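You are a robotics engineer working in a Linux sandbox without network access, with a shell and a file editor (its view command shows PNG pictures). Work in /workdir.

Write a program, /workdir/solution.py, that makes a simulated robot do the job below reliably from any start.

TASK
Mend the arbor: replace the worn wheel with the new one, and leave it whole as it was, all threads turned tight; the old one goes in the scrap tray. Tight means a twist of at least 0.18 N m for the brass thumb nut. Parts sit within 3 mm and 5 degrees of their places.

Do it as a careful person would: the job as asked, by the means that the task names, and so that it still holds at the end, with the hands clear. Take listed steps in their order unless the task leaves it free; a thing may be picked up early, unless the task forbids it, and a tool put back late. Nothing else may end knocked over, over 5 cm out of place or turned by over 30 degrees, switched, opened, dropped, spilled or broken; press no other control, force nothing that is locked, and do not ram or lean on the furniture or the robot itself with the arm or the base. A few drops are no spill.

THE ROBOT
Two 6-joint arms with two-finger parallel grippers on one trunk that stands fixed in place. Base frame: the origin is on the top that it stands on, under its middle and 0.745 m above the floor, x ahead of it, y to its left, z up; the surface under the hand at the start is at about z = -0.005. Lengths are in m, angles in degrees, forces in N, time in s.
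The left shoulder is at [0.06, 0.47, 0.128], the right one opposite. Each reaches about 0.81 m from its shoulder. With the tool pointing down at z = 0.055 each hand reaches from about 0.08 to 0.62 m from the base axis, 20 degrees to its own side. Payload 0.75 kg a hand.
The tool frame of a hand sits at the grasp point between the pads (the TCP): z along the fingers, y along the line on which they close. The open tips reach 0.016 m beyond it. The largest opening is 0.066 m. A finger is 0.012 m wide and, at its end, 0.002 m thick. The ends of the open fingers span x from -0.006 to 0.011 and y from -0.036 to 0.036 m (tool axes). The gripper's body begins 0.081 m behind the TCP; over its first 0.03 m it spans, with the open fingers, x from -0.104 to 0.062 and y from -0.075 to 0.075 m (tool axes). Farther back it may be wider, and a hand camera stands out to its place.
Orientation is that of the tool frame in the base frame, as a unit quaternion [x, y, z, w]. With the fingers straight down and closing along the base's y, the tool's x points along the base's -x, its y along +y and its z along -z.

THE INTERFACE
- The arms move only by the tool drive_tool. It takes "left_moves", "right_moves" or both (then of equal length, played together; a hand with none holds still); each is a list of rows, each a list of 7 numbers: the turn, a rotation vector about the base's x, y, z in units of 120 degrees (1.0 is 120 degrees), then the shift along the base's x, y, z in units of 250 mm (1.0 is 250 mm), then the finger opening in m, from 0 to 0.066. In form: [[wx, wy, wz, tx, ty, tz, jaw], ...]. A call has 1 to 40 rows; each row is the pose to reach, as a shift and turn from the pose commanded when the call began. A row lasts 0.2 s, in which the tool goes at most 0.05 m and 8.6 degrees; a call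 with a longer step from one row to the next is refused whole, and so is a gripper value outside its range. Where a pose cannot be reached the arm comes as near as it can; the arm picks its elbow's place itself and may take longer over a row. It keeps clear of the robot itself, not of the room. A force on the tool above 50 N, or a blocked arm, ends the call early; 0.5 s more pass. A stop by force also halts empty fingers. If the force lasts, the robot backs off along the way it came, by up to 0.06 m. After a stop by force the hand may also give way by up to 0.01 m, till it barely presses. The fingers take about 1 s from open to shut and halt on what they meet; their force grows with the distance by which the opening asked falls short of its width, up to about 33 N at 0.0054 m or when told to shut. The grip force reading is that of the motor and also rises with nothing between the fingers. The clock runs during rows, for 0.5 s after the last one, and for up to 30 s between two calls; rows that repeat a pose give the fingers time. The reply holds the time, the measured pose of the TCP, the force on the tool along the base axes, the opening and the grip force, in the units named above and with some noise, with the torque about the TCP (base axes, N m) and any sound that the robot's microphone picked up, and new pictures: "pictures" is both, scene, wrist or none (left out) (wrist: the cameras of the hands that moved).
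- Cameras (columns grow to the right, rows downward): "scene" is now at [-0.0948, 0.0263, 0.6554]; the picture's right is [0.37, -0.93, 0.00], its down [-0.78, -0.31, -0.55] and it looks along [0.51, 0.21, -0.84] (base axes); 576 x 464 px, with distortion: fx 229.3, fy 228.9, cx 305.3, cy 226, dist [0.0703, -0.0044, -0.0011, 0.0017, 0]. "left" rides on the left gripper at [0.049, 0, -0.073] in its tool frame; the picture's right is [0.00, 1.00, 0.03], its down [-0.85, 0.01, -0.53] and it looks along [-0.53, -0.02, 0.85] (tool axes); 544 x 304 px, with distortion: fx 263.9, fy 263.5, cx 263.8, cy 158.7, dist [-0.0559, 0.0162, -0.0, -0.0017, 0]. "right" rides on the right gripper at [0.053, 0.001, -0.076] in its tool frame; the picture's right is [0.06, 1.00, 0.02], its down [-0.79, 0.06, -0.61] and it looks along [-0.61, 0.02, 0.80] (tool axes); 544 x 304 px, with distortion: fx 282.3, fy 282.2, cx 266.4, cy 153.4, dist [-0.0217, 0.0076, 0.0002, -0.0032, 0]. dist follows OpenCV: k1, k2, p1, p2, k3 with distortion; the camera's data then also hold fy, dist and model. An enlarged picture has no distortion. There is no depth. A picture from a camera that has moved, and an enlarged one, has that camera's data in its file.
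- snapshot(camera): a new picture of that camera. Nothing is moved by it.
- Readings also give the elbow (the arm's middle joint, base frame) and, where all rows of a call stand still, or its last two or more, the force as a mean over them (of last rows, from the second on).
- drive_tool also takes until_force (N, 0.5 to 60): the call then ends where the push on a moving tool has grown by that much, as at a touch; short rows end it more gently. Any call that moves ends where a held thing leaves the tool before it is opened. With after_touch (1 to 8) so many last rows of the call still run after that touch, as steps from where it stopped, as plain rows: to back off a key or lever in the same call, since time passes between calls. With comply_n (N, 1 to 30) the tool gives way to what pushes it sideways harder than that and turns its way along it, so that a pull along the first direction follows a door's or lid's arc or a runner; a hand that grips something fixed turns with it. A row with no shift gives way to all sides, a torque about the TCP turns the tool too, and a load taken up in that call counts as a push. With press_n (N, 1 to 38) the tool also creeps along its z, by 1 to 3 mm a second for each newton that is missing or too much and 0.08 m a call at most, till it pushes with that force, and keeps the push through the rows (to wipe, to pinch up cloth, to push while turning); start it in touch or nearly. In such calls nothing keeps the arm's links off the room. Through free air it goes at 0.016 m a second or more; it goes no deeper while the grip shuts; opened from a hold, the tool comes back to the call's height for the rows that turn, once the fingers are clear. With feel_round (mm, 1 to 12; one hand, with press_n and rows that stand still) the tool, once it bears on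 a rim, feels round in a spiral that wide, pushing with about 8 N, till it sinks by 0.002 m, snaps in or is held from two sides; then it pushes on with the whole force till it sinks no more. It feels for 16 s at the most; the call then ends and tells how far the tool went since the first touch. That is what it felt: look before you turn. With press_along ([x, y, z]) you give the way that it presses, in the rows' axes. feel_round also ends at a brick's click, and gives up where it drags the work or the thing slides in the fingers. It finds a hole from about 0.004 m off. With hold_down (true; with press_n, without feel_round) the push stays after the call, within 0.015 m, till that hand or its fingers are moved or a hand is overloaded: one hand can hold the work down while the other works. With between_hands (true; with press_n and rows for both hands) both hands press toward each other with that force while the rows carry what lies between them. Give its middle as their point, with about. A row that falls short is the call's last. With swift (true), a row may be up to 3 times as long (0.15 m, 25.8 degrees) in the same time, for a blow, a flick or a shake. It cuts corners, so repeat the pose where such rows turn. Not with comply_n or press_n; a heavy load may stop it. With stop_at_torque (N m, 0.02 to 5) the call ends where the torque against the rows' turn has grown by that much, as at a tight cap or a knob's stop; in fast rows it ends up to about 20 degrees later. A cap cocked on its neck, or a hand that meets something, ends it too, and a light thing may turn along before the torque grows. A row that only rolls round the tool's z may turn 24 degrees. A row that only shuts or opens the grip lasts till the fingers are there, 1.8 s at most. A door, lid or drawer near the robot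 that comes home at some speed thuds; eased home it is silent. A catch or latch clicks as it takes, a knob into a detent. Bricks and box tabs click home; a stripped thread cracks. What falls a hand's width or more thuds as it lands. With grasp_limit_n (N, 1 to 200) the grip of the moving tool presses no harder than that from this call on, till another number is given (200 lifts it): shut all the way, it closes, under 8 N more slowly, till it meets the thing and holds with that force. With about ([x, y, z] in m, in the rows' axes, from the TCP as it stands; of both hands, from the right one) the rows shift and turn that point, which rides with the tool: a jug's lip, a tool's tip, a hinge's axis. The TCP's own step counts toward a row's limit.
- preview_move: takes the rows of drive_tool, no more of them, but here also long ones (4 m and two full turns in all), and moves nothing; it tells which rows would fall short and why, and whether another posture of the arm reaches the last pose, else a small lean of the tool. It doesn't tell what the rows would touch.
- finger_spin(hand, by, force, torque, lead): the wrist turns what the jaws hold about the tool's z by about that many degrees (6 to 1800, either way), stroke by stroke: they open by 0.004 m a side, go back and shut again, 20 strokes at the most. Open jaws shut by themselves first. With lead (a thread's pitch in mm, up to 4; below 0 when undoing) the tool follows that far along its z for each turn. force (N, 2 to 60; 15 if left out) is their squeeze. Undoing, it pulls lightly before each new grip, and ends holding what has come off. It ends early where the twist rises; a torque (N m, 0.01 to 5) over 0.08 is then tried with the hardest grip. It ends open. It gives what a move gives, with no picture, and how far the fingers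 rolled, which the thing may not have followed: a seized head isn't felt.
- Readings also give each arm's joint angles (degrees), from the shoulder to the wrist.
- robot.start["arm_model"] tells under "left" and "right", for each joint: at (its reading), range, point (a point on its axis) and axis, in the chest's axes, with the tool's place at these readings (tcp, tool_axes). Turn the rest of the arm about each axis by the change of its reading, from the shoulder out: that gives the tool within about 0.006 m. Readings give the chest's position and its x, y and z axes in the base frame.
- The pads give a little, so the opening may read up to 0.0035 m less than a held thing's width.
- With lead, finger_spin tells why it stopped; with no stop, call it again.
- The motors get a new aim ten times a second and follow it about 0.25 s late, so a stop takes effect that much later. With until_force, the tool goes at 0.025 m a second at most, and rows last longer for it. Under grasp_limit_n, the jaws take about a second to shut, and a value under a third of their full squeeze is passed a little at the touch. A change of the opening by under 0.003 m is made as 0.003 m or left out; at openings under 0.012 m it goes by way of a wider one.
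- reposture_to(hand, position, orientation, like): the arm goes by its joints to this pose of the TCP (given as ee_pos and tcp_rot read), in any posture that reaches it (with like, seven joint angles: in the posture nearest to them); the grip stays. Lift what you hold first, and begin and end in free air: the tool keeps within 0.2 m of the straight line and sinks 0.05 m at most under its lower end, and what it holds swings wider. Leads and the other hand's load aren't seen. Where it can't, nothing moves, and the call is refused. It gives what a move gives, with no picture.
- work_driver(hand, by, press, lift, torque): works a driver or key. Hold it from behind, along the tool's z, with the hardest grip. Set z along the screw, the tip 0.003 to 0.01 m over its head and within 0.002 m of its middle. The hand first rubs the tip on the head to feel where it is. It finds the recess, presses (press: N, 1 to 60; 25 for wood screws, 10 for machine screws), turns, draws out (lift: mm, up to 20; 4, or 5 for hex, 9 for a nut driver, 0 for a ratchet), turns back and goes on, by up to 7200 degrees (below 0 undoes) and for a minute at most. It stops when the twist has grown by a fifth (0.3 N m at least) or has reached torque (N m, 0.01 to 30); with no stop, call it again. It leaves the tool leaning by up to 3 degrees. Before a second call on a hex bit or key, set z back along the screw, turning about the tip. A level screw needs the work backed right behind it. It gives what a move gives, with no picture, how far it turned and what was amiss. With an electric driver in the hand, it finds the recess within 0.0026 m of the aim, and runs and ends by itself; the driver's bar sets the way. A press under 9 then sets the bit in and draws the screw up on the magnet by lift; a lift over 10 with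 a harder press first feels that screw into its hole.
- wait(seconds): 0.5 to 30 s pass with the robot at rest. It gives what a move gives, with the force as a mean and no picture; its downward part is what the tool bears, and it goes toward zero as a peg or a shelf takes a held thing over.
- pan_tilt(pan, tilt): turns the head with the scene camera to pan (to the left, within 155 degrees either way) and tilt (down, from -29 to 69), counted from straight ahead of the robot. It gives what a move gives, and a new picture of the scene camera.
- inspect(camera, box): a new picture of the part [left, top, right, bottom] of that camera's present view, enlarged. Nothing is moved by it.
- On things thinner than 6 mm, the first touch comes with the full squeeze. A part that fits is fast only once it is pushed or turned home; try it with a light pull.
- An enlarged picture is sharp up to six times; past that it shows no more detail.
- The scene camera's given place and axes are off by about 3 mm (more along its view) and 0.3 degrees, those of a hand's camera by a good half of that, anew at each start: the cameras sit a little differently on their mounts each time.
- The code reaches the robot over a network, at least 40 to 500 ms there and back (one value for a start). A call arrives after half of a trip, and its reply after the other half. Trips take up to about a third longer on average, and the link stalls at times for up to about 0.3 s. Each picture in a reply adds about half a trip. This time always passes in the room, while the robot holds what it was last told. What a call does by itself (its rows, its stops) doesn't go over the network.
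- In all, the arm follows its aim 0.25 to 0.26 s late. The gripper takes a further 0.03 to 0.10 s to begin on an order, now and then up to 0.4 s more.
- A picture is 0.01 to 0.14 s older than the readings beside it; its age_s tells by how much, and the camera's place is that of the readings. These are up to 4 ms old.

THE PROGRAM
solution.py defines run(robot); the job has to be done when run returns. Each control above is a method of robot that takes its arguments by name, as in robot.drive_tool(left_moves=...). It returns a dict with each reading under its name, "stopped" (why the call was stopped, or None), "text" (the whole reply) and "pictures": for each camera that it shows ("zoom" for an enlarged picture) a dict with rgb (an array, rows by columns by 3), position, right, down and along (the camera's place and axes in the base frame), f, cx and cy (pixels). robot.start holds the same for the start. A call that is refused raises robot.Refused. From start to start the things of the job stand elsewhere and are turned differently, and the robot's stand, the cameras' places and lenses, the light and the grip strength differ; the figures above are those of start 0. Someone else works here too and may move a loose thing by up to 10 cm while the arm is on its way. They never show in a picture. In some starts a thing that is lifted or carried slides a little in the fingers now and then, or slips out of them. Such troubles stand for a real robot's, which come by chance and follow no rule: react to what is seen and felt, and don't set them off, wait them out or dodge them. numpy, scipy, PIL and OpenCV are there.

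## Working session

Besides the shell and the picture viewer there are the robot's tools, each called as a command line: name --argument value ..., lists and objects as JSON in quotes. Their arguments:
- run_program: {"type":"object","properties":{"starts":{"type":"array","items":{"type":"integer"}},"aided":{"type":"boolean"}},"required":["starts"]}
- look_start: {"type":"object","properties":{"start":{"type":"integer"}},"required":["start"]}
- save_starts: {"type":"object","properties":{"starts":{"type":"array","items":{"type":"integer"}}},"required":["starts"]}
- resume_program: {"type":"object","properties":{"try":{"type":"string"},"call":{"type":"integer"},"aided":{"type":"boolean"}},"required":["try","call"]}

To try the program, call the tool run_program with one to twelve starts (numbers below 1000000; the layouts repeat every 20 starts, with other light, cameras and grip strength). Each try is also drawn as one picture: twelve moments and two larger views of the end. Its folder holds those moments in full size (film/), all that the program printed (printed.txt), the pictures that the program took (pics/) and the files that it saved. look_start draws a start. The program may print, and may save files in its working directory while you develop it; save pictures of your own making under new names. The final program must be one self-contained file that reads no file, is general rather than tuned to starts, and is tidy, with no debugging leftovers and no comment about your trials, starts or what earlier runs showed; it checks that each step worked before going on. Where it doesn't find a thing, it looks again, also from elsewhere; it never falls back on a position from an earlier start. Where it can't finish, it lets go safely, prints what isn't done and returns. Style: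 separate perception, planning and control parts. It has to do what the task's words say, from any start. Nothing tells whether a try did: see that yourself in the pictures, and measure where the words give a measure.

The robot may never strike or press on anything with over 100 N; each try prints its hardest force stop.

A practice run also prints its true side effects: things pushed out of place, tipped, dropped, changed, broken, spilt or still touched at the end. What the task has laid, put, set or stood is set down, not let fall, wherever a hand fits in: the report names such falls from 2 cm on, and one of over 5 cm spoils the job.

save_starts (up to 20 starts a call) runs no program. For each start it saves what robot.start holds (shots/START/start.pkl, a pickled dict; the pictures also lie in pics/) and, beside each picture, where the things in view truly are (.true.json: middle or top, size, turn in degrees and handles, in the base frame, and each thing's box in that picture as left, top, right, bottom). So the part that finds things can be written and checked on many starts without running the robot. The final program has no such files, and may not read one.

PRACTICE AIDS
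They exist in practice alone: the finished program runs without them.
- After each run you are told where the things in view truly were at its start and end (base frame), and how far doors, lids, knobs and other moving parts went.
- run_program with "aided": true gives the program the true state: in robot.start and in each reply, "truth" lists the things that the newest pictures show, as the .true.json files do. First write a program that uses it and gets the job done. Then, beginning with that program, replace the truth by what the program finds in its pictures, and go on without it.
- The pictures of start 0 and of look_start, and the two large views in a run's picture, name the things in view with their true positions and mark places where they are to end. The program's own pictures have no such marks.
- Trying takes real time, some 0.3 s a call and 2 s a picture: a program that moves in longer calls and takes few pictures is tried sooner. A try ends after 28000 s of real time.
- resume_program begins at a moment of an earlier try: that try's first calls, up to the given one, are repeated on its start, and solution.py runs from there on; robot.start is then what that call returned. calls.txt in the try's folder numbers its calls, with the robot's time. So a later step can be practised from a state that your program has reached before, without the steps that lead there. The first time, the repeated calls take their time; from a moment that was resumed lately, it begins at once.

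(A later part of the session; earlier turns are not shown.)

```bash
cd /workdir && cat src/40_plan.py src/50_arm.py
```

```text
# ------------------------------------------------------------------------------------------------
# Planning
# ------------------------------------------------------------------------------------------------

JOINTS = [0, 1, 3, 4, 5, 6]         # those of the seven readings that can move
MOST_LEAN = 38                      # of the tool, with its tips on the bench and its body off it
TO_CAMERA = np.array([0.48, 0, -0.88])      # from a held part, in the tool's frame


class Chain:
    """The arm's kinematics; offsets and shift take its readings to where it truly is."""

    def __init__(self, start, side):
        model, chest = start["arm_model"][side], np.array(start["chest position"])
        self.home = np.array(model["at"])[JOINTS]
        self.limits = np.array(model["range"])[JOINTS].T
        self.points = np.array(model["point"])[JOINTS] + chest
        self.axes = unit(np.array(model["axis"])[JOINTS])
        self.tool = Pose(model["tcp"] + chest, Rot.from_matrix(np.transpose(model["tool_axes"])))
        self.shoulder = self.points[1]
        self.offsets, self.shift = np.zeros(6), np.zeros(3)

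    def _walk(self, joints):
        angles = np.radians(joints + self.offsets - self.home)
        turn, shift, axes, points = np.eye(3), self.shift, [], []
        for own, axis, point in zip(Rot.from_rotvec(self.axes * angles[:, None]).as_matrix(),
                                    self.axes, self.points):
            axes.append(turn @ axis)
            points.append(turn @ point + shift)
            shift, turn = shift + turn @ (point - own @ point), turn @ own
        pose = Pose(turn @ self.tool.place + shift, Rot.from_matrix(turn) * self.tool.turn)
        return pose, np.array(axes), np.array(points)

    def pose(self, joints):
        return self._walk(joints)[0]

    def solve(self, goal, joints):
        """The joint readings near the given ones that reach the goal, or None."""
        for _ in range(40):
            pose, axes, points = self._walk(joints)
            error = np.r_[goal.place - pose.place, (goal.turn * pose.turn.inv()).as_rotvec()]
            if abs(error).max() < 2e-5:
                inside = (joints > self.limits[0] + 1) & (joints < self.limits[1] - 1)
                return joints if inside.all() else None
            slopes = np.radians(np.c_[np.cross(axes, pose.place - points), axes].T)
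            step = np.linalg.solve(slopes.T @ slopes + 1e-9 * np.eye(6), slopes.T @ error)
            joints = joints + step * min(1, 20 / abs(step).max())
        return None


def line(begin, end, step):
    """Poses along a straight way, at most step and six degrees apart."""
    shift, turn = end.place - begin.place, (end.turn * begin.turn.inv()).as_rotvec()
    count = int(max(np.linalg.norm(shift) / step, np.degrees(np.linalg.norm(turn)) / 6)) + 1
    return [Pose(begin.place + t * shift, Rot.from_rotvec(t * turn) * begin.turn)
            for t in np.arange(1, count + 1) / count]


def swing(shoulder, begin, end):
    """Poses along a way that bends round the shoulder and keeps the wrist within its range."""
    def polar(pose):
        out = pose.place - shoulder
        roll = turned(-bearing(out)) * pose.turn * pointing_down(0).inv()
        return np.r_[np.hypot(*out[:2]), 0, out[2], bearing(out), roll.as_rotvec(degrees=True)]

    a, b = polar(begin), polar(end)
    length = np.hypot(np.linalg.norm((b - a)[:3]), np.radians(b[3] - a[3]) * max(a[0], b[0]))
    count = int(max(length / 0.03, np.linalg.norm((b - a)[4:] + (b[3] - a[3]) * UP) / 6)) + 1
    return [Pose(shoulder + turned(p[3]).apply(p[:3]),
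                 turned(p[3]) * Rot.from_rotvec(p[4:], degrees=True) * pointing_down(0))
            for p in np.linspace(a, b, count + 1)[1:]]


def hand_at(place, yaw, point, axis=-UP):
    """The tool's pose that brings a point of its frame to a place, and an axis of it upright."""
    turn = pointing_down(yaw)
    righting = Rot.align_vectors([UP], [turn.apply(axis)])[0].as_rotvec(degrees=True)
    righting /= max(1, np.linalg.norm(righting) / MOST_LEAN)
    return Pose(place, Rot.from_rotvec(righting, degrees=True) * turn).bringing(point, place)


def gripping(pose, part, fit, scale):
    """The pose of that orientation in which a part is held, the tips just off what it lies on."""
    pose = pose.bringing(part.grip, fit.centre)
    tips = pose.to_world(Fingers.CORNERS[1:3])[:, 2].min()
    return pose.raised(max(0, fit.centre[2] - part.rests_at(fit.axis) * scale - tips))


def resting(pose, part, hold, spot, scale):
    """The pose of that orientation in which a part that is held so rests on a spot."""
    return pose.bringing(hold.centre, spot + part.rests_at(pose.turn.apply(hold.axis)) * scale * UP)


def obstacles(arbor, scale, parts, tray):
    """The stand, the parts and the tray's rim as upright posts: rows of x, y, top and radius."""
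    posts = [(arbor + top * UP, radius) for radius, _, top in STAND.scaled(scale).drums]
    posts += [(fit.centre + part.top * UP, part.radius * scale) for part, fit in parts.items()]
    posts += [(point, 4 * MM) for point in tray.rim()]
    return np.array([(*top, radius) for top, radius in posts])


class Planner:
    """Chooses free places on the bench, and poses in which the hand keeps off other things."""

    # The gripper's body and one of its fingers, as discs (x, y, z, radius) in the tool's frame.
    BODY = MM * np.array([[0, 45, -81, 38], [0, -45, -81, 38], [50, 0, -70, 25], [-40, 0, -81, 32],
                          [-78, 0, -81, 28], [0, 0, -160, 50]])
    FINGER = MM * np.array([[3, 0, 16, 4], [1, 2, 0, 8], [-2, 12, -44, 18]])

    def __init__(self, arm, overview, arbor, low_things):
        self.arm, self.arbor = arm, arbor
        unknown = ~overview.bare & ~overview.covered_by(arbor, 0.06, 0.11)
        for place, radius in low_things:
            unknown &= ~overview.covered_by(place, radius + 0.015, 0.025)
        _, blobs, sizes, _ = cv2.connectedComponentsWithStats(unknown.astype(np.uint8))
        large = np.hypot(sizes[:, cv2.CC_STAT_WIDTH], sizes[:, cv2.CC_STAT_HEIGHT]) * CELL > 0.09
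        tall = unknown & large[blobs]
        self.headroom = room(~tall) - room(tall)

    def gaps(self, pose, part, posts):
        """How far each disc of the hand is from the nearest post."""
        finger = self.FINGER + [0, part.opening / 2, 0, 0]
        discs = np.vstack([self.BODY, finger, finger * [1, -1, 1, 1]])
        centres, radii = pose.to_world(discs[:, :3]), discs[:, 3:]
        beside = np.linalg.norm(centres[:, None, :2] - posts[:, :2], axis=2) - radii - posts[:, 3]
        over = centres[:, 2:] - radii * np.hypot(*pose.turn.apply(UP)[:2]) - posts[:, 2]
        return np.maximum(beside, over).min(axis=1)

    def clearance(self, pose):
        """How far the gripper's body is from tall things."""
        return (self.headroom[cell_of(pose.to_world(self.BODY[:, :3]))] - self.BODY[:, 3]).min()

    def reaches(self, pose):
        """Whether the arm gets there from above, with its wrist bent all the way."""
        chain = self.arm.chain
        joints = chain.home
        for step in *swing(chain.shoulder, chain.pose(joints), pose.raised(0.14)), pose:
            joints = chain.solve(step, joints)
            if joints is None or joints[4] < 20 or abs(joints[5]) > 160:
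                return False
        return True

    def choose(self, poses, part, posts, fault=lambda pose: 0):
        """The pose within reach that is best clear of things and easiest on the wrist."""
        def cost(pose):
            heading = bearing(pose.turn.apply([-1, 0, 0]))
            roll = (heading - bearing(pose.place - self.arm.chain.shoulder) + 180) % 360 - 180
            both = pose, Pose(pose.to_world([0, 0, -0.08]), pose.turn)
            gaps = np.min([self.gaps(each, part, posts) for each in both], axis=0)
            clearance = min(0.04, *map(self.clearance, both))
            return 60 * np.exp(-gaps / 0.005).sum() - clearance / MM + 0.06 * abs(roll) + fault(pose)

        for pose in sorted(poses, key=cost):
            if self.reaches(pose):
                return pose
        raise Trouble("a place is out of the arm's reach")

    def grasp(self, part, fit, posts):
        """A pose with the fingers across the part's rim and the camera facing it."""
        def fault(pose):
            axis = pose.turn.inv().apply(fit.axis)
            askew, edge_on = max(0, abs(axis[1]) - 0.08), abs(axis @ TO_CAMERA) < 0.3
            return 4 * lean(-axis) + 1000 * askew + 200 * edge_on

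        return self.choose([hand_at(fit.centre, bearing(fit.axis) + yaw, part.grip, (slope, 0, -1))
                            for yaw in range(0, 360, 10) for slope in (0, -0.35, 0.35, -0.8, 0.8)],
                           part, posts, fault)

    def release(self, part, hold, place, posts):
        """A pose that lays the held part there as flat as can be."""
        return self.choose([hand_at(place, yaw, hold.centre, hold.axis)
                            for yaw in range(0, 360, 10)], part, posts)

    def parking(self, radius, overview, taken):
        """A free place on the bench, within easy reach and near the arbor."""
        reach, from_arbor = distances(self.arm.chain.shoulder), distances(self.arbor)
        spare = np.min([room(overview.bare) - radius - 0.03, self.headroom - 0.1,
                        from_arbor - 0.115, reach - 0.22, 0.51 - reach,
                        *(distances(place) - radius - 0.065 for place in taken)], axis=0)
        merit = np.minimum(spare, 0) - 0.05 * from_arbor
        cell = np.unravel_index(merit.argmax(), merit.shape)
        if spare[cell] < -0.025:
            raise Trouble("there is no free place on the bench")
        return overview.cells[cell]


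# ------------------------------------------------------------------------------------------------
# Control: the arm
# ------------------------------------------------------------------------------------------------

class Arm:
    """Moves one arm in true coordinates, and leads each joint by its sag and friction."""

    SAG = np.array([0, -0.95, -0.62, 0, 0, 0])
    FRICTION = np.array([0.22, 0.58, 0.40, 0.16, 0.08, 0.2])
    HELD_UP = 5.5                           # N, well over what the joints' friction reads

    def __init__(self, robot, side):
        self.robot, self.side = robot, side
        self.as_read, self.chain = Chain(robot.start, side), Chain(robot.start, side)
        self.lead = self.SAG.copy()         # the command less the reading
        self.jaw = WIDE_OPEN
        self._take(robot.start)

    def _take(self, reply):
        """Keep a reply's readings; the tool's place is read more finely than the joints are."""
        joints = np.array(reply[self.side + "_joint angles"])[JOINTS]
        pose = Pose(np.array(reply[self.side + "_ee_pos"]), self.as_read.pose(joints).turn)
        finer = self.as_read.solve(pose, joints)
        self.joints = joints if finer is None else finer
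        self.width = reply[self.side + "_width"]
        self.force = np.array(reply[self.side + "_contact_force"])
        self.twist = reply[self.side + "_torque"][2]

    @property
    def pose(self):
        return self.chain.pose(self.joints)

    @property
    def yaw(self):
        return bearing(self.pose.turn.apply([-1, 0, 0]))

    def _drive(self, commands, **options):
        """Send joint commands as rows, and keep track of how far the command leads."""
        begin = self.as_read.pose(self.joints + self.lead)
        rows = []
        for pose in map(self.as_read.pose, commands):
            turn = (pose.turn * begin.turn.inv()).as_rotvec(degrees=True)
            rows.append(np.r_[turn / 120, (pose.place - begin.place) / 0.25, self.jaw].tolist())
        try:
            reply = self.robot.drive_tool(**{self.side + "_moves": rows}, **options)
        except self.robot.Refused as refusal:
            raise Trouble(f"a move was refused ({refusal})") from refusal
        self._take(reply)
        self.lead = self.SAG.copy() if reply["stopped"] else commands[-1] - self.joints
        if reply["stopped"]:
            raise Stopped(reply["stopped"])

    def follow(self, poses, free=True):
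        """Go through the poses, one a row. Not free: the tool may touch something."""
        commands, command, reached, joints = [], self.joints + self.lead, self.joints, self.joints
        for pose in poses:
            joints = self.chain.solve(pose, joints)
            if joints is None:
                raise Trouble("a place is out of the arm's reach")
            moves = abs(joints - reached) > 0.05
            led = joints + self.SAG + np.sign(joints - reached) * self.FRICTION
            command, reached = np.where(moves, led, command), np.where(moves, joints, reached)
            commands.append(command)
        for first in range(0, len(commands), 28):
            self._drive(commands[first:first + 28])
        if free:
            self.lead = np.clip(self.lead, self.SAG - self.FRICTION, self.SAG + self.FRICTION)

    def move(self, goal, step=0.02, free=True):
        self.follow(line(self.pose, goal, step), free)

    def travel(self, goal, height):
        """Go up to that height, across, and down to the goal."""
        above = goal.raised(max(0, height - goal.place[2]))
        if self.pose.place[2] < height - 5 * MM:
            self.move(self.pose.raised(height - self.pose.place[2]))
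        self.follow(swing(self.chain.shoulder, self.pose, above))
        if goal.place[2] < height:
            self.move(goal)

    def withdraw(self):
        """Draw the hand up toward its shoulder and aside, out of the head camera's way."""
        shoulder = self.chain.shoulder
        for angle in bearing(self.pose.place - shoulder), -30 * np.sign(shoulder[1]):
            rest = Pose(shoulder + turned(angle).apply([0.23, 0, 0.19]), pointing_down(angle))
            self.follow(swing(shoulder, self.pose, rest))

    def settle(self, goal, within=0.8 * MM, tries=8):
        """Correct the pose till it is that near to the goal."""
        for _ in range(tries):
            place = self.pose.place
            if apart(place, goal.place) < within and abs(place[2] - goal.place[2]) < 1.2 * MM:
                return
            if np.linalg.norm(self.force) > 16:
                raise Trouble("the hand has met something")
            self.move(goal, step=0.004)

    def relax(self):
        """Stop pushing: put the command where the arm stays at rest without friction's help."""
        self._drive([self.joints + self.SAG])

    def lower(self, goal):
        """Go down to the goal in small steps; tells whether the hand is held up on the way."""
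        step = 2.5 * MM
        for height in np.arange(self.pose.place[2] - goal.place[2] - step, -4 * step, -step):
            self.move(goal.raised(height), step=3 * MM, free=False)
            if self.force[2] > self.HELD_UP:
                self.relax()
                return True
            if self.pose.place[2] < goal.place[2]:
                break
        return False

    def set_jaw(self, opening, **options):
        self.jaw = min(opening, WIDE_OPEN)
        self._drive([self.joints + self.lead] * 2, **options)

    def roll(self, to, step, rise=0.0, **options):
        """Turn the last joint to that reading, while the others only raise the hand."""
        self.relax()
        begin = self.joints + self.lead
        end = self.chain.solve(self.pose.raised(rise), self.joints) + self.lead
        end[5] = to
        commands = np.linspace(begin, end, int(abs(to - begin[5]) / step) + 2)[1:]
        for some in np.array_split(commands, int(abs(to - begin[5]) / 165) + 1):
            self._drive(some, **options)

    def wind(self, by):
        """Turn the last joint's command on a little, and hold it."""
        self._drive([self.joints + self.lead + [0, 0, 0, 0, 0, by]] * 3)


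class HandEye:
    """An arm's own camera, and the calibration of the arm by it."""

    def __init__(self, arm):
        self.arm = arm
        self.picture = arm.robot.start["pictures"][arm.side]
        given, pose = View(self.picture), arm.as_read.pose(arm.as_read.home)
        self.origin, self.axes = pose.to_local(given.origin), pose.turn.inv().apply(given.axes)
        self.sightings = []

    def _placed(self, picture, pose):
        return View(picture, pose.to_world(self.origin), pose.turn.apply(self.axes))

    def _enlarged(self, point, height, pose):
        box = self._placed(self.picture, pose).box_round(point, height)
        reply = self.arm.robot.inspect(camera=self.arm.side, box=box)
        return self._placed(reply["pictures"]["zoom"], pose)

    def look(self, point, height):
        """An enlarged view of so much round a point."""
        pose = self.arm.pose
        view = self._enlarged(point, height, pose)
        for hull in Fingers(self.arm.width).hulls():
            view.hide(pose.to_world(hull))
        return view

    def register(self):
        """Correct the camera's place on the hand by where it sees the fingertips."""
        tool = Pose(np.zeros(3), Rot.identity())
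        view = self._enlarged(np.array([0, 0, 0.012]), 0.062, tool)
        fit = locate(view, Fingers(self.arm.width), np.zeros(3), reach=0.008, depth=0.012, tilt=0.1)
        if fit.support > 0.7:
            self.origin = self.origin - fit.centre
        return fit.support > 0.7

    def add_sighting(self, fit, scale):
        """Note how the landmark, an upright thing that stays put, was seen."""
        pose = self.arm.pose
        self.sightings.append((self.arm.joints, (pose.to_local(fit.centre) - self.origin) / scale,
                               pose.turn.inv().apply(fit.axis)))

    def calibrate(self, rough_place, rough_scale):
        """Fit the arm's errors to all sightings; returns the landmark's place and scale."""
        chain = self.arm.chain

        def adopt(x):
            chain.offsets, chain.shift = x[:6] * [1.5, 1, 1, 3, 3, 3], x[6:9] * 5 * MM
            return rough_place + x[9:12] * [3, 3, 6] * MM, rough_scale * (1 + 0.02 * x[12])

        def misfit(x):
            place, scale = adopt(x)
            errors = [x]
            for joints, sight, axis in self.sightings:
                pose = chain.pose(joints)
                miss = pose.to_world(self.origin + scale * sight) - place
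                errors += [miss / (0.3 * MM), np.degrees(pose.turn.apply(axis)[:2]) / 0.2]
            return np.concatenate(errors)

        return adopt(least_squares(misfit, np.zeros(13), loss="soft_l1", f_scale=2, max_nfev=25).x)
```

```bash
cd /workdir && cat src/60_job.py; cat dev/spy.py dev/drop.py; cat build.sh
```

```text
# ------------------------------------------------------------------------------------------------
# Control: the job
# ------------------------------------------------------------------------------------------------

class Mender:
    # Where a thing is in the tool's frame while it is looked at, and while it is looked for.
    NEAR, FAR = (-0.012, 0, 0.048), (-0.045, 0, 0.09)
    # The views for the calibration: the yaw from straight outward, and the arbor's place.
    VIEWS = ((60, (-0.06, 0, 0.11)), (110, (-0.04, 0, 0.08)), (30, (-0.08, 0, 0.08)),
             (-60, (-0.05, 0, 0.08)), (0, (-0.03, 0, 0.07)))
    SWEEP = 160                     # of the wrist, either way
    FIRM, LIGHT = 40, 20            # N, of the grip
    TIGHT, WRIST_FRICTION = 0.18, 0.09      # N m

    def __init__(self, robot):
        self.arms = [Arm(robot, "left"), Arm(robot, "right")]
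        self.head = Head(robot)
        self.arm = self.eye = self.planner = self.first_look = None
        self.arbor = self.scale = self.shaft_end = self.tray = None
        self.seen = {}                      # how each part lay when it was last seen
        self.held = self.hold = None        # the part in the hand, and how it lies in its frame

    def over_arbor(self, height):
        return self.arbor + height * self.scale * UP

    def seat(self, part):
        """Where a part comes to rest when it is put on the shaft."""
        return self.over_arbor(NUT_OFF if part is NUT else part.seat)

    def on_bench(self, part, place):
        return np.r_[place[:2], self.over_arbor(BENCH + part.foot)[2]]

    def on_shaft(self, place):
        return apart(place, self.arbor) < 0.008 and place[2] > self.over_arbor(-0.04)[2]

    @property
    def outward(self):
        return bearing(self.arbor - self.arm.chain.shoulder)

    @property
    def clear_height(self):
        return self.over_arbor(SHAFT_END)[2] + 0.05

    def posts(self, but):
        others = {part: fit for part, fit in self.seen.items() if part is not but}
        return obstacles(self.arbor, self.scale, others, self.tray)

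    def go(self, goal):
        at_arbor = max(apart(pose.place, self.arbor) for pose in (self.arm.pose, goal)) < 0.02
        self.arm.travel(goal, goal.place[2] if at_arbor else self.clear_height)

    def stand_back(self):
        self.arm.move(self.arm.pose.raised(max(0, self.clear_height - self.arm.pose.place[2])))
        self.arm.withdraw()

    # -- Getting ready

    def survey(self):
        for arm in self.arms:
            if abs(arm.pose.place[1]) < 0.3:
                arm.withdraw()
        self.arbor, self.scale = self.head.find_arbor()
        self.seen[NEW] = Fit(self.head.find_part(NEW, self.scale))
        self.tray = self.head.find_tray()
        low_things = (self.seen[NEW].centre, NEW.radius), (self.tray.place, 0.08)
        self.arm = min(self.arms, key=lambda arm: sum(apart(place, arm.chain.shoulder)
                                                      for place, _ in low_things))
        self.first_look = self.head.overview()
        self.planner = Planner(self.arm, self.first_look, self.arbor, low_things)

    def calibrate(self):
        """Look at the arbor from several sides, to learn the arm's errors and the parts' scale."""
        self.eye, rough, registered = HandEye(self.arm), self.arbor, False
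        for yaw, point in self.VIEWS:
            self.arm.travel(hand_at(self.arbor, self.outward + yaw, point), 0)
            registered = registered or self.eye.register()
            doubt = 0.015 if self.eye.sightings else 0.035
            fit = locate(self.eye.look(self.arbor, 0.09 + 1.5 * doubt), STACK.scaled(self.scale),
                         self.arbor, reach=doubt, depth=doubt / 2, tilt=10)
            if registered and fit.support > 0.7:
                self.eye.add_sighting(fit, self.scale)
                self.arbor, self.scale = self.eye.calibrate(rough, self.scale)
        self.head.shift += self.arbor - rough
        self.head.level = self.over_arbor(BENCH)[2]
        self.seen[NEW].centre += self.arbor - rough
        for part in NUT, FLANGE, FELT, WORN:
            self.seen[part] = Fit(self.over_arbor(part.seat))
        if len(self.eye.sightings) < 3:
            raise Trouble("the hand camera does not show the arbor well")

    # -- Looking

    def see(self, part, expected, reach=0.008, tilt=1.0):
        """Note how the hand camera shows a part that is expected about so."""
        place, hidden_by = expected.centre, NOTHING
        if self.on_shaft(place) and part is not NUT:
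            hidden_by = SHAFT.raised(SHAFT_END - (place[2] - self.arbor[2]) / self.scale)
        view = self.eye.look(place, 2.4 * part.radius + 2 * reach + 0.012)
        fit = recognise(view, part, self.scale, expected, hidden_by,
                        reach=reach, depth=0.01, tilt=tilt)
        if fit.support < SEEN or abs(fit.centre[2] - place[2]) > 0.013:
            raise Trouble(f"the {part.name} is not where it should be")
        self.seen[part] = fit
        return fit

    def hover(self, part, expected, point):
        """Take the open hand to where it has a part at that point of its frame."""
        self.arm.jaw = part.opening
        if self.on_shaft(expected.centre) and lean(expected.axis) < 8:
            goal = hand_at(expected.centre, self.outward, point)
        else:
            goal = self.planner.grasp(part, expected, self.posts(but=part))
        self.go(goal.bringing(point, expected.centre))
        return goal

    def visit(self, part, expected):
        """See a part from near by; returns the pose in which to grip it."""
        pose = self.hover(part, expected, self.NEAR)
        doubts = {} if self.on_shaft(expected.centre) else dict(reach=0.02, tilt=5)
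        return gripping(pose, part, self.see(part, expected, **doubts), self.scale)

    def hiding_places(self, part):
        """Where a part that has been moved or has fallen may be, the likelier places first."""
        self.stand_back()
        overview = self.head.overview()
        likely = 0.3 + share(self.first_look.bare, disc(part.radius))
        places = [*overview.best(overview.part_score(part) * likely, 3), self.tray.place,
                  *(fit.centre for fit in self.seen.values() if not self.on_shaft(fit.centre)),
                  *(self.arbor + turned(yaw).apply([0.055, 0, 0]) for yaw in range(0, 360, 60))]
        places.sort(key=partial(apart, self.seen[part].centre))
        with suppress(Trouble):
            places.insert(0, self.head.find_part(part, self.scale, likely))
        return [self.on_bench(part, place) + 0.008 * UP for place in places] + [self.seat(NUT)]

    def find(self, part):
        """Go to a part, wherever it is; returns the pose in which to grip it."""
        for expected in self.seen[part], Fit(self.seat(part)):
            with suppress(Trouble):
                return self.visit(part, expected)
        for place in self.hiding_places(part):
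            with suppress(Trouble):
                self.hover(part, Fit(place), self.FAR)
                self.visit(part, discover(self.eye.look(place, 0.14), part, self.scale, place))
                return self.visit(part, self.seen[part])
        raise Trouble(f"the {part.name} is not to be found")

    def sits(self, part):
        fit, seat = self.seen[part], self.seat(part)
        return (self.on_shaft(fit.centre) and abs(fit.centre[2] - seat[2]) < 3 * MM
                and lean(fit.axis) < 5)

    def measure_shaft(self):
        """The shaft has play in its stand: see where its end is now."""
        end = self.over_arbor(SHAFT_END)
        self.go(hand_at(end, self.outward, (-0.005, 0, 0.028)))
        view = self.eye.look(end, 0.04)
        fit = locate(view, SHAFT_FACE.scaled(self.scale), end, reach=0.006, depth=0, tilt=0.1)
        if fit.support < 0.7:
            raise Trouble("the end of the shaft is not where it should be")
        self.shaft_end = view.at_height(fit.centre, end[2])

    def note_hold(self, fit):
        pose = self.arm.pose
        axis = pose.turn.inv().apply(fit.axis)
        self.hold = Fit(pose.to_local(fit.centre), axis if lean(-axis) > 2.5 else -UP)

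    def held_now(self):
        pose = self.arm.pose
        return Fit(pose.to_world(self.hold.centre), pose.turn.apply(self.hold.axis))

    def still_holds(self):
        return self.arm.width > 1.5 * self.held.radius

    def check_hold(self):
        """Feel that the part is still held, and see whether it has slid."""
        if not self.still_holds():
            raise Trouble(f"the {self.held.name} has slipped out of the fingers")
        with suppress(Trouble):
            self.note_hold(self.see(self.held, self.held_now(), tilt=5))

    # -- Handling

    def grip(self, part, pose, force):
        self.arm.settle(pose, within=MM)
        self.arm.set_jaw(0, grasp_limit_n=force)
        if abs(self.arm.width - 2 * part.radius * self.scale + MM) > 4 * MM:
            self.let_go()
            raise Trouble(f"the fingers have not got the {part.name}")

    def let_go(self):
        self.arm.set_jaw(self.arm.width + 0.014)
        self.held = None

    def lift(self, part):
        grasp = self.find(part)
        fit = self.seen[part]
        self.arm.settle(grasp.raised(0.024), within=1.5 * MM)
        if apart(self.see(part, fit).centre, fit.centre) > 3 * MM:
            raise Trouble(f"the {part.name} has moved")
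        self.grip(part, grasp, self.FIRM)
        self.held = part
        self.note_hold(fit)
        height = 0.02
        if self.on_shaft(fit.centre):
            height = self.over_arbor(SHAFT_END + part.foot)[2] - fit.centre[2] + 0.012
        self.arm.move(self.arm.pose.raised(height), step=0.005)
        self.check_hold()

    def pick(self, part):
        """Get a part square into the hand; one that lies awkwardly is first laid down better."""
        for _ in range(5):
            self.lift(part)
            if lean(-self.hold.axis) < 8:
                return
            self.put_aside(part)
        raise Trouble(f"the {part.name} will not lie the right way up")

    def set_down(self, part, spot):
        pose = self.planner.release(part, self.hold, spot + part.foot * UP, self.posts(but=part))
        self.go(resting(pose, part, self.hold, spot, self.scale).raised(0.04))
        self.check_hold()
        goal = resting(pose, part, self.hold, spot, self.scale)
        self.arm.move(goal.raised(0.025), step=0.006)
        rests = self.arm.lower(goal.raised(-0.012))
        if not rests or self.arm.pose.place[2] > goal.place[2] + 0.011:
            raise Trouble(f"the {part.name} does not come to rest where it should")
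        left = self.held_now()
        left.axis = unit(left.axis * [1, 1, 0]) if lean(left.axis) > 70 else UP
        self.seen[part] = left
        self.let_go()
        self.arm.move(self.arm.pose.raised(0.035), step=0.007)
        self.see(part, left, reach=0.02, tilt=5)

    def put_aside(self, part):
        taken = [fit.centre for other, fit in self.seen.items() if other is not part]
        self.set_down(part, self.planner.parking(part.radius, self.head.overview(), taken))

    def take_off(self, part):
        self.pick(part)
        self.put_aside(part)

    def scrap(self, part):
        self.stand_back()
        self.tray = self.head.find_tray()
        self.pick(part)
        self.set_down(part, self.tray.place + Tray.FLOOR * UP)
        self.stand_back()
        if apart(self.head.find_tray().place, self.seen[part].centre) > 0.045:
            raise Trouble(f"the {part.name} is not in the tray")

    def enter(self, part, entry):
        """Get the held part's bore over the end of the shaft, which it touches in that pose."""
        self.arm.move(entry.raised(7 * MM), step=4 * MM)
        for _ in range(4):
            self.arm.settle(entry.raised(4 * MM), within=0.6 * MM)
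            held_up = self.arm.lower(entry.raised(-5 * MM))
            if not held_up or part is NUT and self.arm.pose.place[2] < entry.place[2] - 3 * MM:
                return
        raise Trouble(f"the {part.name} does not go onto the shaft")

    def mount(self, part):
        def holding_at(place):
            return hand_at(place, self.outward, self.hold.centre, self.hold.axis)

        if self.on_shaft(self.seen[part].centre):
            self.find(part)
            if self.sits(part):
                return
            self.take_off(part)
        self.measure_shaft()
        self.pick(part)
        mouth, seat = self.shaft_end + part.foot * self.scale * UP, self.seat(part)
        self.go(holding_at(mouth).raised(0.018))
        self.check_hold()
        self.enter(part, holding_at(mouth))
        goal = holding_at(seat + 0.5 * (mouth - seat) * [1, 1, 0])
        if self.arm.pose.place[2] > goal.place[2] + 0.015:
            self.arm.move(goal.raised(0.01), step=0.004, free=False)
        self.arm.lower(goal.raised(-0.005))
        self.check_hold()
        if self.held_now().centre[2] > seat[2] + 4 * MM:
            raise Trouble(f"the {part.name} does not go down the shaft")
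        self.let_go()
        self.visit(part, Fit(seat))
        if not self.sits(part):
            raise Trouble(f"the {part.name} does not sit in its place")

    # -- The thumb nut

    def at_nut(self):
        return hand_at(np.r_[self.arbor[:2], self.seen[NUT].centre[2]], self.arm.yaw, NUT.grip)

    def take_hold_of_nut(self, wrist, force):
        self.arm.roll(wrist, step=20)
        self.grip(NUT, self.at_nut(), force)

    def nut_height(self):
        fit = self.see(NUT, Fit(self.seen[NUT].centre), tilt=0.2)
        return (fit.centre[2] - self.arbor[2]) / self.scale

    def undo_nut(self):
        """Turn the nut till it rises no more."""
        self.arm.move(self.at_nut().raised(0.02))
        heights = [self.nut_height()]
        for stroke in range(16):
            self.take_hold_of_nut(-self.SWEEP, self.FIRM)
            self.arm.roll(self.SWEEP, step=16)
            heights.append(self.nut_height())
            self.let_go()
            if stroke and heights[-1] - heights[-3] < 1.2 * MM and heights[-1] > NUT_OFF - 4 * MM:
                return
        raise Trouble("the thumb nut does not come off its thread")

    def take_off_nut(self):
        self.find(NUT)
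        if not self.on_shaft(self.seen[NUT].centre):
            return self.take_off(NUT)
        self.undo_nut()
        self.pick(NUT)
        stack = locate(self.eye.look(self.arbor, 0.11), STACK.scaled(self.scale),
                       self.over_arbor(0.008), reach=0.01, depth=0.012)
        if stack.support > SEEN and stack.centre[2] > self.over_arbor(0.008)[2]:
            self.seen[NUT] = Fit(self.seat(NUT))
            self.arm.lower(self.at_nut())
            self.let_go()
            raise Trouble("the stack still hangs on the thumb nut")
        return self.put_aside(NUT)

    def run_nut_down(self):
        """Turn the nut with a light grip till it bears on the flange, and keep hold of it."""
        self.visit(NUT, self.seen[NUT])
        self.arm.move(self.at_nut().raised(0.02))
        for _ in range(14):
            self.take_hold_of_nut(self.SWEEP, self.LIGHT)
            try:
                self.arm.roll(30 - self.SWEEP, step=8, rise=-3 * MM, stop_at_torque=0.09)
            except Stopped:
                if self.nut_height() < NUT.seat + 3.5 * MM:
                    return
            self.nut_height()
            self.let_go()
        raise Trouble("the thumb nut does not run down its thread")

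    def tighten_nut(self):
        self.run_nut_down()
        self.arm.set_jaw(0, grasp_limit_n=self.FIRM)
        twists = []
        while len(twists) < 40 and max(twists, default=0) < 2.1 * self.TIGHT:
            self.arm.wind(-0.7)
            twists.append(self.arm.twist - self.WRIST_FRICTION)
        self.let_go()
        if np.mean(twists[-2:]) < 1.3 * self.TIGHT:
            raise Trouble("the thumb nut has not come tight")
        print(f"  with a twist of {twists[-1]:.2f} N m")

    # -- When something goes wrong

    def free_hand(self):
        """Put down what the hand still holds, or note where it has lost it; and open the hand."""
        part = self.held
        if part and self.still_holds():
            self.put_aside(part)
        elif part:
            lost = self.arm.pose.place
            over_shaft = apart(lost, self.arbor) < 0.015
            self.seen[part] = Fit(self.seat(part) if over_shaft else self.on_bench(part, lost))
        if self.arm and self.arm.jaw == 0:
            self.let_go()

    def attempt(self, step, tries=6):
        for tries_left in reversed(range(tries)):
            try:
                self.free_hand()
                return step()
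            except Trouble as trouble:
                if not tries_left:
                    raise
                print(f"  {trouble}; trying again")

    def give_up(self):
        if self.eye:
            with suppress(Trouble):
                self.attempt(self.stand_back)


def run(robot):
    mender = Mender(robot)
    steps = [("find the things", mender.survey), ("calibrate the arm", mender.calibrate),
             ("take off the thumb nut", mender.take_off_nut),
             *((f"take off the {part.name}", partial(mender.take_off, part))
               for part in (FLANGE, FELT)),
             ("put the worn wheel in the scrap tray", partial(mender.scrap, WORN)),
             *((f"fit the {part.name}", partial(mender.mount, part))
               for part in (NEW, FELT, FLANGE, NUT)),
             ("tighten the thumb nut", mender.tighten_nut),
             ("take the hand clear", mender.stand_back)]
    for index, (name, step) in enumerate(steps):
        print(name)
        try:
            mender.attempt(step)
        except Trouble as trouble:
            mender.give_up()
            print(f"Stopped: {trouble}. Not done: {'; '.join(name for name, _ in steps[index:])}.")
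            return
    print("The arbor is mended.")
_run=run
def run(robot):
    global SPY
    SPY=Spy(robot); _run(SPY)
NAMES={'thumb nut':'brass thumb nut','flange':'clamping flange'}
def truths(name): return [(x['centre'],x['tilt'],x['yaw']) for x in SPY.truth or [] if x['name']==NAMES.get(name,name) and 'centre' in x]
_see=Mender.see
def see(self,part,place,**kw):
    try: fit=_see(self,part,place,**kw)
    except Trouble: log('   NOT SEEN',part.name,truths(part.name)); raise
    log('   SEE',part.name,'rel/s',mm((fit.centre-self.arbor)/self.scale),'local',mm(self.arm.pose.to_local(fit.centre)),np.round(np.degrees(self.arm.pose.turn.inv().apply(fit.axis)[:2]),1),'sup %.2f'%fit.support,*truths(part.name),'lean %.0f'%lean(fit.axis)); return fit
Mender.see=see
_cal=Mender.calibrate
def cal(self):
    log('ROUGH',mm(self.arbor),self.scale,{k.name:mm(v.centre) for k,v in self.seen.items()})
    _cal(self); log('CAL',self.scale,mm(self.arbor),self.arm.chain.offsets,mm(self.arm.chain.shift))
Mender.calibrate=cal
_tray=Overview.tray
def tray(self):
    t=_tray(self); log('TRAY',t); return t
Overview.tray=tray
_choose=Planner.choose
def choose(self,poses,part,posts,*a):
    p=_choose(self,poses,part,posts,*a); log('   PLAN',mm(p.place),'yaw %.0f'%bearing(np.cross(UP,p.turn.apply([0,-1,0]))),'pitch %.0f'%np.degrees(np.arcsin(-p.turn.apply([1,0,0])[2])),'gaps',np.round(1000*self.gaps(p,part,posts))); return p
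Planner.choose=choose
_discover=discover; _loglocate=locate
def discover(view,part,scale,place):
    global locate
    k=len(_VIEWS); _VIEWS.append(0); locate=_locate; fit=None
    try: fit=_discover(view,part,scale,place); return fit
    finally:
        locate=_loglocate; log('   DISCOVER',k,part.name,mm(place),fit and (mm(fit.centre),round(lean(fit.axis)),round(fit.support,2)),truths(part.name))
        im=view.rgb.copy()
        if fit:
            for p in outline(view,part.body.scaled(scale),fit.centre,fit.axis*np.sign(fit.axis@(view.origin-fit.centre)))[1]: im[int(round(p[1])),int(round(p[0]))]=(0,255,0)
        cv2.imwrite('dis%03d.jpg'%k,im[...,::-1])
        pickle.dump(dict(png=cv2.imencode('.png',view.rgb)[1],clear=cv2.imencode('.png',view.clear)[1],origin=view.origin,axes=view.axes,lens=view.lens,dist=view.dist,body={},part=part.name,scale=scale,centre=place),open('dis%03d.pkl'%k,'wb'))
# dev: let go of parts in mid carry
P_DROP=0.22; MAXD={'thumb nut':4,'flange':2,'felt wheel':2,'worn wheel':1,'new wheel':1}
_COUNT={}; _M=[None]; _RNG=np.random.default_rng(); _IN=[False]
_init=Mender.__init__
def init(self,robot): _init(self,robot); _M[0]=self
Mender.__init__=init
_travel=Arm.travel
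def travel(self,*a):
    _IN[0]=True
    try: return _travel(self,*a)
    finally: _IN[0]=False
Arm.travel=travel
_follow2=Arm.follow
def follow2(self,poses,free=True):
    m=_M[0]
    if m.held and _IN[0] and len(poses)>3 and lean(-m.hold.axis)<8 and _COUNT.get(m.held.name,0)<MAXD[m.held.name] and _RNG.random()<P_DROP*(2.5 if apart(poses[0].place,poses[-1].place)>0.04 else 0.7):
        _COUNT[m.held.name]=_COUNT.get(m.held.name,0)+1
        n=_RNG.integers(0,len(poses)-1); w=self.width+0.005; real=SPY.r
        class Once:
            def drive_tool(s,left_moves):
                SPY.r=real
                for r in left_moves[n:]: r[6]=min(w,0.066)
                return real.drive_tool(left_moves=left_moves[:n+3])
        SPY.r=Once(); log('DROP',m.held.name,mm(poses[n].place)); print('   DROP',m.held.name)
        _follow2(self,poses[:n+3],free); self.set_jaw(0); raise Stopped('dropped')
    return _follow2(self,poses,free)
Arm.follow=follow2
Mender.attempt.__defaults__=(10,)
#!/bin/sh
cd /workdir
if [ $# -gt 0 ]; then cat src/*.py dev/log.py "$@" > solution.py; else cat src/*.py > solution.py; fi
python3 -m py_compile solution.py
```

```bash
cd /workdir && ./build.sh dev/spy.py dev/drop.py && cat dev/log.py
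```

```text
# ---- dev logging
import builtins, pickle
np.set_printoptions(precision=4,suppress=True,linewidth=200)
_LOG=open('log.txt','w'); _VIEWS=[]; _N=[0]
def log(*a): builtins.print('[%d]'%_N[0],*a,file=_LOG,flush=True)
def print(*a): builtins.print(*a); log('PRINT',*a)
def mm(v): return np.round(np.array(v)*1000,1)
class Spy:
    def __init__(s,r): s.r=r; s.start=r.start; s.Refused=r.Refused; s.truth=r.start.get('truth')
    def __getattr__(s,n):
        def call(**kw):
            o=getattr(s.r,n)(**kw); _N[0]+=1
            if o.get('truth'): s.truth=o['truth']
            extra=[l for l in o['text'].split('\n') if not l.startswith(('left_','right_','chest','head pan','clock','left joints','right joints')) and 'has an f' not in l]
            if 'left_ee_pos' in o:
                log(' ',n.replace('drive_tool','d'),*[(len(v) if k.endswith('moves') else '%s=%s'%(k,v)) for k,v in kw.items()],'t',o['clock'],mm(o['left_ee_pos']),'F',o['left_contact_force'],'M',o['left_torque'],'w',o['left_width'],o['left_grasp_force'],'J6',o['left_joint angles'][-1],'STOP '+str(o['stopped'])[:90] if o['stopped'] else '',*[e[:150] for e in extra if not e.startswith('stopped')])
            return o
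        return call
_locate=locate
def locate(view,body,centre,axis=UP,**kw):
    fit=_locate(view,body,centre,axis,**kw)
    k=len(_VIEWS); _VIEWS.append(0)
    log('fit',k,'at',mm(fit.centre),'off',mm(fit.centre-centre),'tilt',np.round(np.degrees(fit.axis[:2]),2),'sup %.2f'%fit.support)
    im=view.rgb.copy()
    for p in outline(view,body,fit.centre,fit.axis)[1][::2]: im[int(round(p[1])),int(round(p[0]))]=(0,255,0)
    cv2.imwrite('fit%03d.jpg'%k,im[...,::-1],[cv2.IMWRITE_JPEG_QUALITY,93])
    pickle.dump(dict(png=cv2.imencode('.png',view.rgb)[1],clear=cv2.imencode('.png',view.clear)[1],origin=view.origin,axes=view.axes,lens=view.lens,dist=view.dist,body=body.__dict__,centre=centre,axis=axis,kw=kw,fit=fit.__dict__,call=_N[0]),open('fit%03d.pkl'%k,'wb'))
    return fit
_follow=Arm.follow
def follow(self,poses,free=True):
    ok=_follow(self,poses,free); log('     goal',mm(poses[-1].place),'err',mm(self.pose.place-poses[-1].place),np.round((self.pose.turn*poses[-1].turn.inv()).as_rotvec(degrees=True),1)); return ok
Arm.follow=follow
```

run_program --starts '[112,113,114,115]' --aided true

```text
start 112: the program ran to its end; ended at 1243 s after 889 calls; force stops 1, the hardest at 60 N; side effects: arbor tipped; arbor was pushed out of place; picture: runs/025_start112/film.png
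truly, at the start (base frame, m): new wheel middle [0.205, 0.268, 0.007], turned 169.0 degrees; felt wheel middle [0.304, 0.124, 0.077], turned -99.0 degrees; clamping flange middle [0.304, 0.125, 0.09], turned -99.0 degrees; brass thumb nut middle [0.304, 0.125, 0.105], turned -112.0 degrees; worn wheel middle [0.304, 0.125, 0.06], turned -99.0 degrees; scrap tray top [0.419, 0.323, 0.003], turned 80.0 degrees; arbor shaft middle [0.304, 0.125, 0.058], turned -99.0 degrees; brass bell middle [0.384, -0.47, 0.018], turned -144.0 degrees; scrap tray middle [0.419, 0.323, 0.012], turned -100.0 degrees; gear shifter middle [0.25, -0.425, 0.006], turned -99.0 degrees; blue bar end middle [0.169, -0.36, 0.01], turned -67.0 degrees; lock ring middle [0.228, -0.33, 0.004], turned -98.0 degrees; brake lever middle [0.404, -0.286, 0.05], turned -106.0 degrees; handlebar leaflet middle [0.555, -0.339, 0.138], turned -99.0 degrees; lock ring middle [0.293, -0.264, 0.004], turned -85.0 degrees; arbor leaflet middle [0.619, 0.173, 0.138], turned -96.0 degrees
truly, at the end (base frame, m): clamping flange middle [0.253, 0.179, 0.016], turned -167.0 degrees; new wheel middle [0.25, 0.222, 0.025], turned -178.0 degrees; felt wheel middle [0.248, 0.245, 0.025], turned 11.0 degrees; clamping flange middle [0.304, 0.127, 0.044], turned -49.0 degrees; brass thumb nut middle [0.204, 0.178, 0.006], turned 59.0 degrees; worn wheel middle [0.426, 0.319, 0.011], turned -169.0 degrees; scrap tray top [0.419, 0.323, 0.003], turned 80.0 degrees; brass bell middle [0.384, -0.47, 0.018], turned -144.0 degrees; gear shifter middle [0.25, -0.425, 0.006], turned -99.0 degrees; blue bar end middle [0.169, -0.36, 0.01], turned -67.0 degrees; lock ring middle [0.228, -0.33, 0.004], turned -98.0 degrees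; brake lever middle [0.404, -0.286, 0.05], turned -106.0 degrees; scrap tray middle [0.419, 0.323, 0.012], turned -100.0 degrees; arbor shaft middle [0.254, 0.176, 0.015], turned -1.0 degrees; handlebar leaflet middle [0.555, -0.339, 0.138], turned -99.0 degrees; lock ring middle [0.293, -0.264, 0.004], turned -85.0 degrees
find the things
calibrate the arm
take off the thumb nut
   DROP thumb nut
  dropped; trying again
   DROP thumb nut
  dropped; trying again
  the thumb nut is not to be found; trying again
  the thumb nut is not where it should be; trying again
  the thumb nut is not where it should be; trying again
take off the flange
take off the felt wheel
   DROP felt wheel
  dropped; trying again
   DROP felt wheel
  dropped; trying again
put the worn wheel in the scrap tray
fit the new wheel
   DROP new wheel
  dropped; trying again
fit the felt wheel
fit the flange
   DROP flange
  dropped; trying again
  the flange is not where it should be; trying again
  the fingers have not got the flange; trying again
  the end of the shaft is not where it should be; trying again
  the end of the shaft is not where it should be; trying again
  the end of the shaft is not where it should be; trying again
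  the end of the shaft is not where it should be; trying again
  the end of the shaft is not where it should be; trying again
  the end of the shaft is not where it should be; trying again
Stopped: the end of the shaft is not where it should be. Not done: fit the flange; fit the thumb nut; tighten the thumb nut; take the hand clear.

start 113: the program ran to its end; ended at 249 s after 156 calls; force stops 0; side effects: none; picture: runs/025_start113/film.png
truly, at the start (base frame, m): new wheel middle [0.11, 0.144, 0.003], turned -152.0 degrees; felt wheel middle [0.24, 0.105, 0.074], turned -80.0 degrees; clamping flange middle [0.24, 0.105, 0.087], turned -80.0 degrees; brass thumb nut middle [0.24, 0.105, 0.102], turned -22.0 degrees; worn wheel middle [0.24, 0.105, 0.057], turned -80.0 degrees; scrap tray top [0.229, 0.279, -0.001], turned -5.0 degrees; arbor leaflet middle [0.496, 0.313, 0.137], turned -85.0 degrees; gear shifter middle [0.31, -0.469, 0.001], turned -129.0 degrees; scrap tray middle [0.229, 0.279, 0.008], turned 175.0 degrees; blue bar end middle [0.285, -0.352, 0.006], turned -98.0 degrees; lock ring middle [0.339, -0.375, 0.0], turned -84.0 degrees; brass bell middle [0.477, -0.418, 0.013], turned -36.0 degrees; brake lever middle [0.406, -0.273, 0.044], turned -120.0 degrees; vee block middle [0.131, 0.641, 0.012], turned -60.0 degrees; lock ring middle [0.356, -0.222, 0.0], turned -124.0 degrees
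truly, at the end (base frame, m): new wheel middle [0.11, 0.144, 0.003], turned -152.0 degrees; felt wheel middle [0.24, 0.105, 0.074], turned -80.0 degrees; clamping flange middle [0.24, 0.105, 0.087], turned -81.0 degrees; brass thumb nut middle [0.265, -0.102, 0.002], turned 62.0 degrees; worn wheel middle [0.24, 0.105, 0.057], turned -80.0 degrees; end plug middle [0.289, -0.081, 0.006], turned 80.0 degrees; lock ring middle [0.356, -0.222, 0.0], turned -124.0 degrees; arbor shaft middle [0.24, 0.105, 0.054], turned -80.0 degrees; brake lever middle [0.406, -0.273, 0.044], turned -120.0 degrees; blue bar end middle [0.285, -0.352, 0.006], turned -98.0 degrees; lock ring middle [0.339, -0.375, 0.0], turned -84.0 degrees; gear shifter middle [0.31, -0.469, 0.001], turned -129.0 degrees; brass bell middle [0.477, -0.418, 0.013], turned -36.0 degrees; handlebar leaflet middle [0.627, -0.253, 0.137], turned -80.0 degrees; scrap tray middle [0.229, 0.279, 0.008], turned 175.0 degrees
find the things
calibrate the arm
take off the thumb nut
   DROP thumb nut
  dropped; trying again
  the thumb nut is not to be found; trying again
  a place is out of the arm's reach; trying again
  a place is out of the arm's reach; trying again
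  a place is out of the arm's reach; trying again
  a place is out of the arm's reach; trying again
  a place is out of the arm's reach; trying again
  a place is out of the arm's reach; trying again
  a place is out of the arm's reach; trying again
  a place is out of the arm's reach; trying again
  a place is out of the arm's reach; trying again
  a place is out of the arm's reach; trying again
  a place is out of the arm's reach; trying again
  a place is out of the arm's reach; trying again
  a place is out of the arm's reach; trying again
  a place is out of the arm's reach; trying again
  a place is out of the arm's reach; trying again
  a place is out of the arm's reach; trying again
Stopped: a place is out of the arm's reach. Not done: take off the thumb nut; take off the flange; take off the felt wheel; put the worn wheel in the scrap tray; fit the new wheel; fit the felt wheel; fit the flange; fit the thumb nut; tighten the thumb nut; take the hand clear.

start 114: the program ran to its end; ended at 1434 s after 835 calls; force stops 1, the hardest at 70 N; side effects: none; picture: runs/025_start114/film.png
truly, at the start (base frame, m): new wheel middle [0.031, 0.228, 0.0], turned 135.0 degrees; felt wheel middle [0.184, 0.124, 0.072], turned -83.0 degrees; clamping flange middle [0.184, 0.124, 0.084], turned -83.0 degrees; brass thumb nut middle [0.184, 0.124, 0.097], turned -83.0 degrees; worn wheel middle [0.184, 0.124, 0.054], turned -83.0 degrees; scrap tray top [0.188, 0.271, -0.004], turned 41.0 degrees; arbor leaflet middle [0.434, 0.24, 0.12], turned -88.0 degrees; gear shifter middle [0.251, -0.426, -0.002], turned -96.0 degrees; brass bell middle [0.333, -0.355, 0.01], turned -71.0 degrees; lock ring middle [0.252, -0.315, -0.004], turned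 -62.0 degrees; scrap tray middle [0.188, 0.271, 0.004], turned -139.0 degrees; blue bar end middle [0.127, -0.334, 0.003], turned -39.0 degrees; brake lever middle [0.343, -0.231, 0.041], turned -76.0 degrees; lock ring middle [0.236, -0.24, -0.004], turned -78.0 degrees; handlebar leaflet middle [0.548, -0.257, 0.12], turned -83.0 degrees
truly, at the end (base frame, m): new wheel middle [0.184, 0.124, 0.054], turned -56.0 degrees; felt wheel middle [0.184, 0.124, 0.071], turned 86.0 degrees; clamping flange middle [0.184, 0.124, 0.084], turned -46.0 degrees; brass thumb nut middle [0.184, 0.124, 0.097], turned 19.0 degrees; worn wheel middle [0.183, 0.266, 0.004], turned -88.0 degrees; scrap tray top [0.189, 0.271, -0.004], turned 41.0 degrees; arbor leaflet middle [0.434, 0.24, 0.12], turned -88.0 degrees; gear shifter middle [0.251, -0.426, -0.002], turned -96.0 degrees; scrap tray middle [0.189, 0.271, 0.004], turned -139.0 degrees; brass bell middle [0.333, -0.355, 0.01], turned -71.0 degrees; lock ring middle [0.252, -0.315, -0.004], turned -62.0 degrees; arbor shaft middle [0.184, 0.124, 0.052], turned -85.0 degrees; blue bar end middle [0.127, -0.334, 0.003], turned -39.0 degrees; brake lever middle [0.343, -0.231, 0.041], turned -76.0 degrees; lock ring middle [0.236, -0.24, -0.004], turned -78.0 degrees; handlebar leaflet middle [0.548, -0.257, 0.12], turned -83.0 degrees
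find the things
calibrate the arm
take off the thumb nut
take off the flange
   DROP flange
  dropped; trying again
   DROP flange
  dropped; trying again
take off the felt wheel
   DROP felt wheel
  dropped; trying again
   DROP felt wheel
  dropped; trying again
put the worn wheel in the scrap tray
   DROP worn wheel
  dropped; trying again
fit the new wheel
   DROP new wheel
  dropped; trying again
fit the felt wheel
fit the flange
fit the thumb nut
   DROP thumb nut
  dropped; trying again
tighten the thumb nut
  with a twist of 0.42 N m
take the hand clear
The arbor is mended.

start 115: the program ran to its end; ended at 1528 s after 1133 calls; force stops 0; side effects: arbor worn was dropped, not set down; arbor nut was dropped, not set down; picture: runs/025_start115/film.png
truly, at the start (base frame, m): new wheel middle [0.164, 0.136, 0.001], turned 116.0 degrees; felt wheel middle [0.288, 0.123, 0.076], turned -86.0 degrees; clamping flange middle [0.288, 0.123, 0.089], turned -86.0 degrees; brass thumb nut middle [0.288, 0.123, 0.102], turned -86.0 degrees; worn wheel middle [0.288, 0.123, 0.058], turned -86.0 degrees; scrap tray top [0.28, 0.314, -0.004], turned 96.0 degrees; gear shifter middle [0.353, -0.482, -0.001], turned -46.0 degrees; brass bell middle [0.386, -0.394, 0.011], turned -70.0 degrees; blue bar end middle [0.228, -0.381, 0.004], turned -71.0 degrees; lock ring middle [0.299, -0.335, -0.003], turned -140.0 degrees; scrap tray middle [0.28, 0.314, 0.005], turned -84.0 degrees; brake lever middle [0.451, -0.306, 0.043], turned -143.0 degrees; arbor shaft middle [0.288, 0.123, 0.055], turned -86.0 degrees; arbor leaflet middle [0.583, 0.278, 0.131], turned -83.0 degrees; lock ring middle [0.309, -0.225, -0.003], turned -44.0 degrees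; vee block middle [0.158, 0.624, 0.011], turned -129.0 degrees
truly, at the end (base frame, m): 
find the things
calibrate the arm
take off the thumb nut
   DROP thumb nut
  dropped; trying again
   DROP thumb nut
  dropped; trying again
   DROP thumb nut
  dropped; trying again
take off the flange
   DROP flange
  dropped; trying again
take off the felt wheel
   DROP felt wheel
  dropped; trying again
   DROP felt wheel
  dropped; trying again
put the worn wheel in the scrap tray
   DROP worn wheel
  dropped; trying again
fit the new wheel
fit the felt wheel
fit the flange
   DROP flange
  dropped; trying again
fit the thumb nut
  stopped in row 5 (left hand): the held thing left the tool; the commanded pose is now the measured one; trying again
  the thumb nut has moved; trying again
  the thumb nut is not where it should be; trying again
  the thumb nut is not to be found; trying again
  the thumb nut is not to be found; trying again
  the thumb nut has moved; trying again
  stopped in row 7 (left hand): the held thing left the tool; the commanded pose is now the measured one; trying again
  the thumb nut is not where it should be; trying again
  the thumb nut is not where it should be; trying again
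   DROP thumb nut
Stopped: dropped. Not done: fit the thumb nut; tighten the thumb nut; take the hand clear.
```

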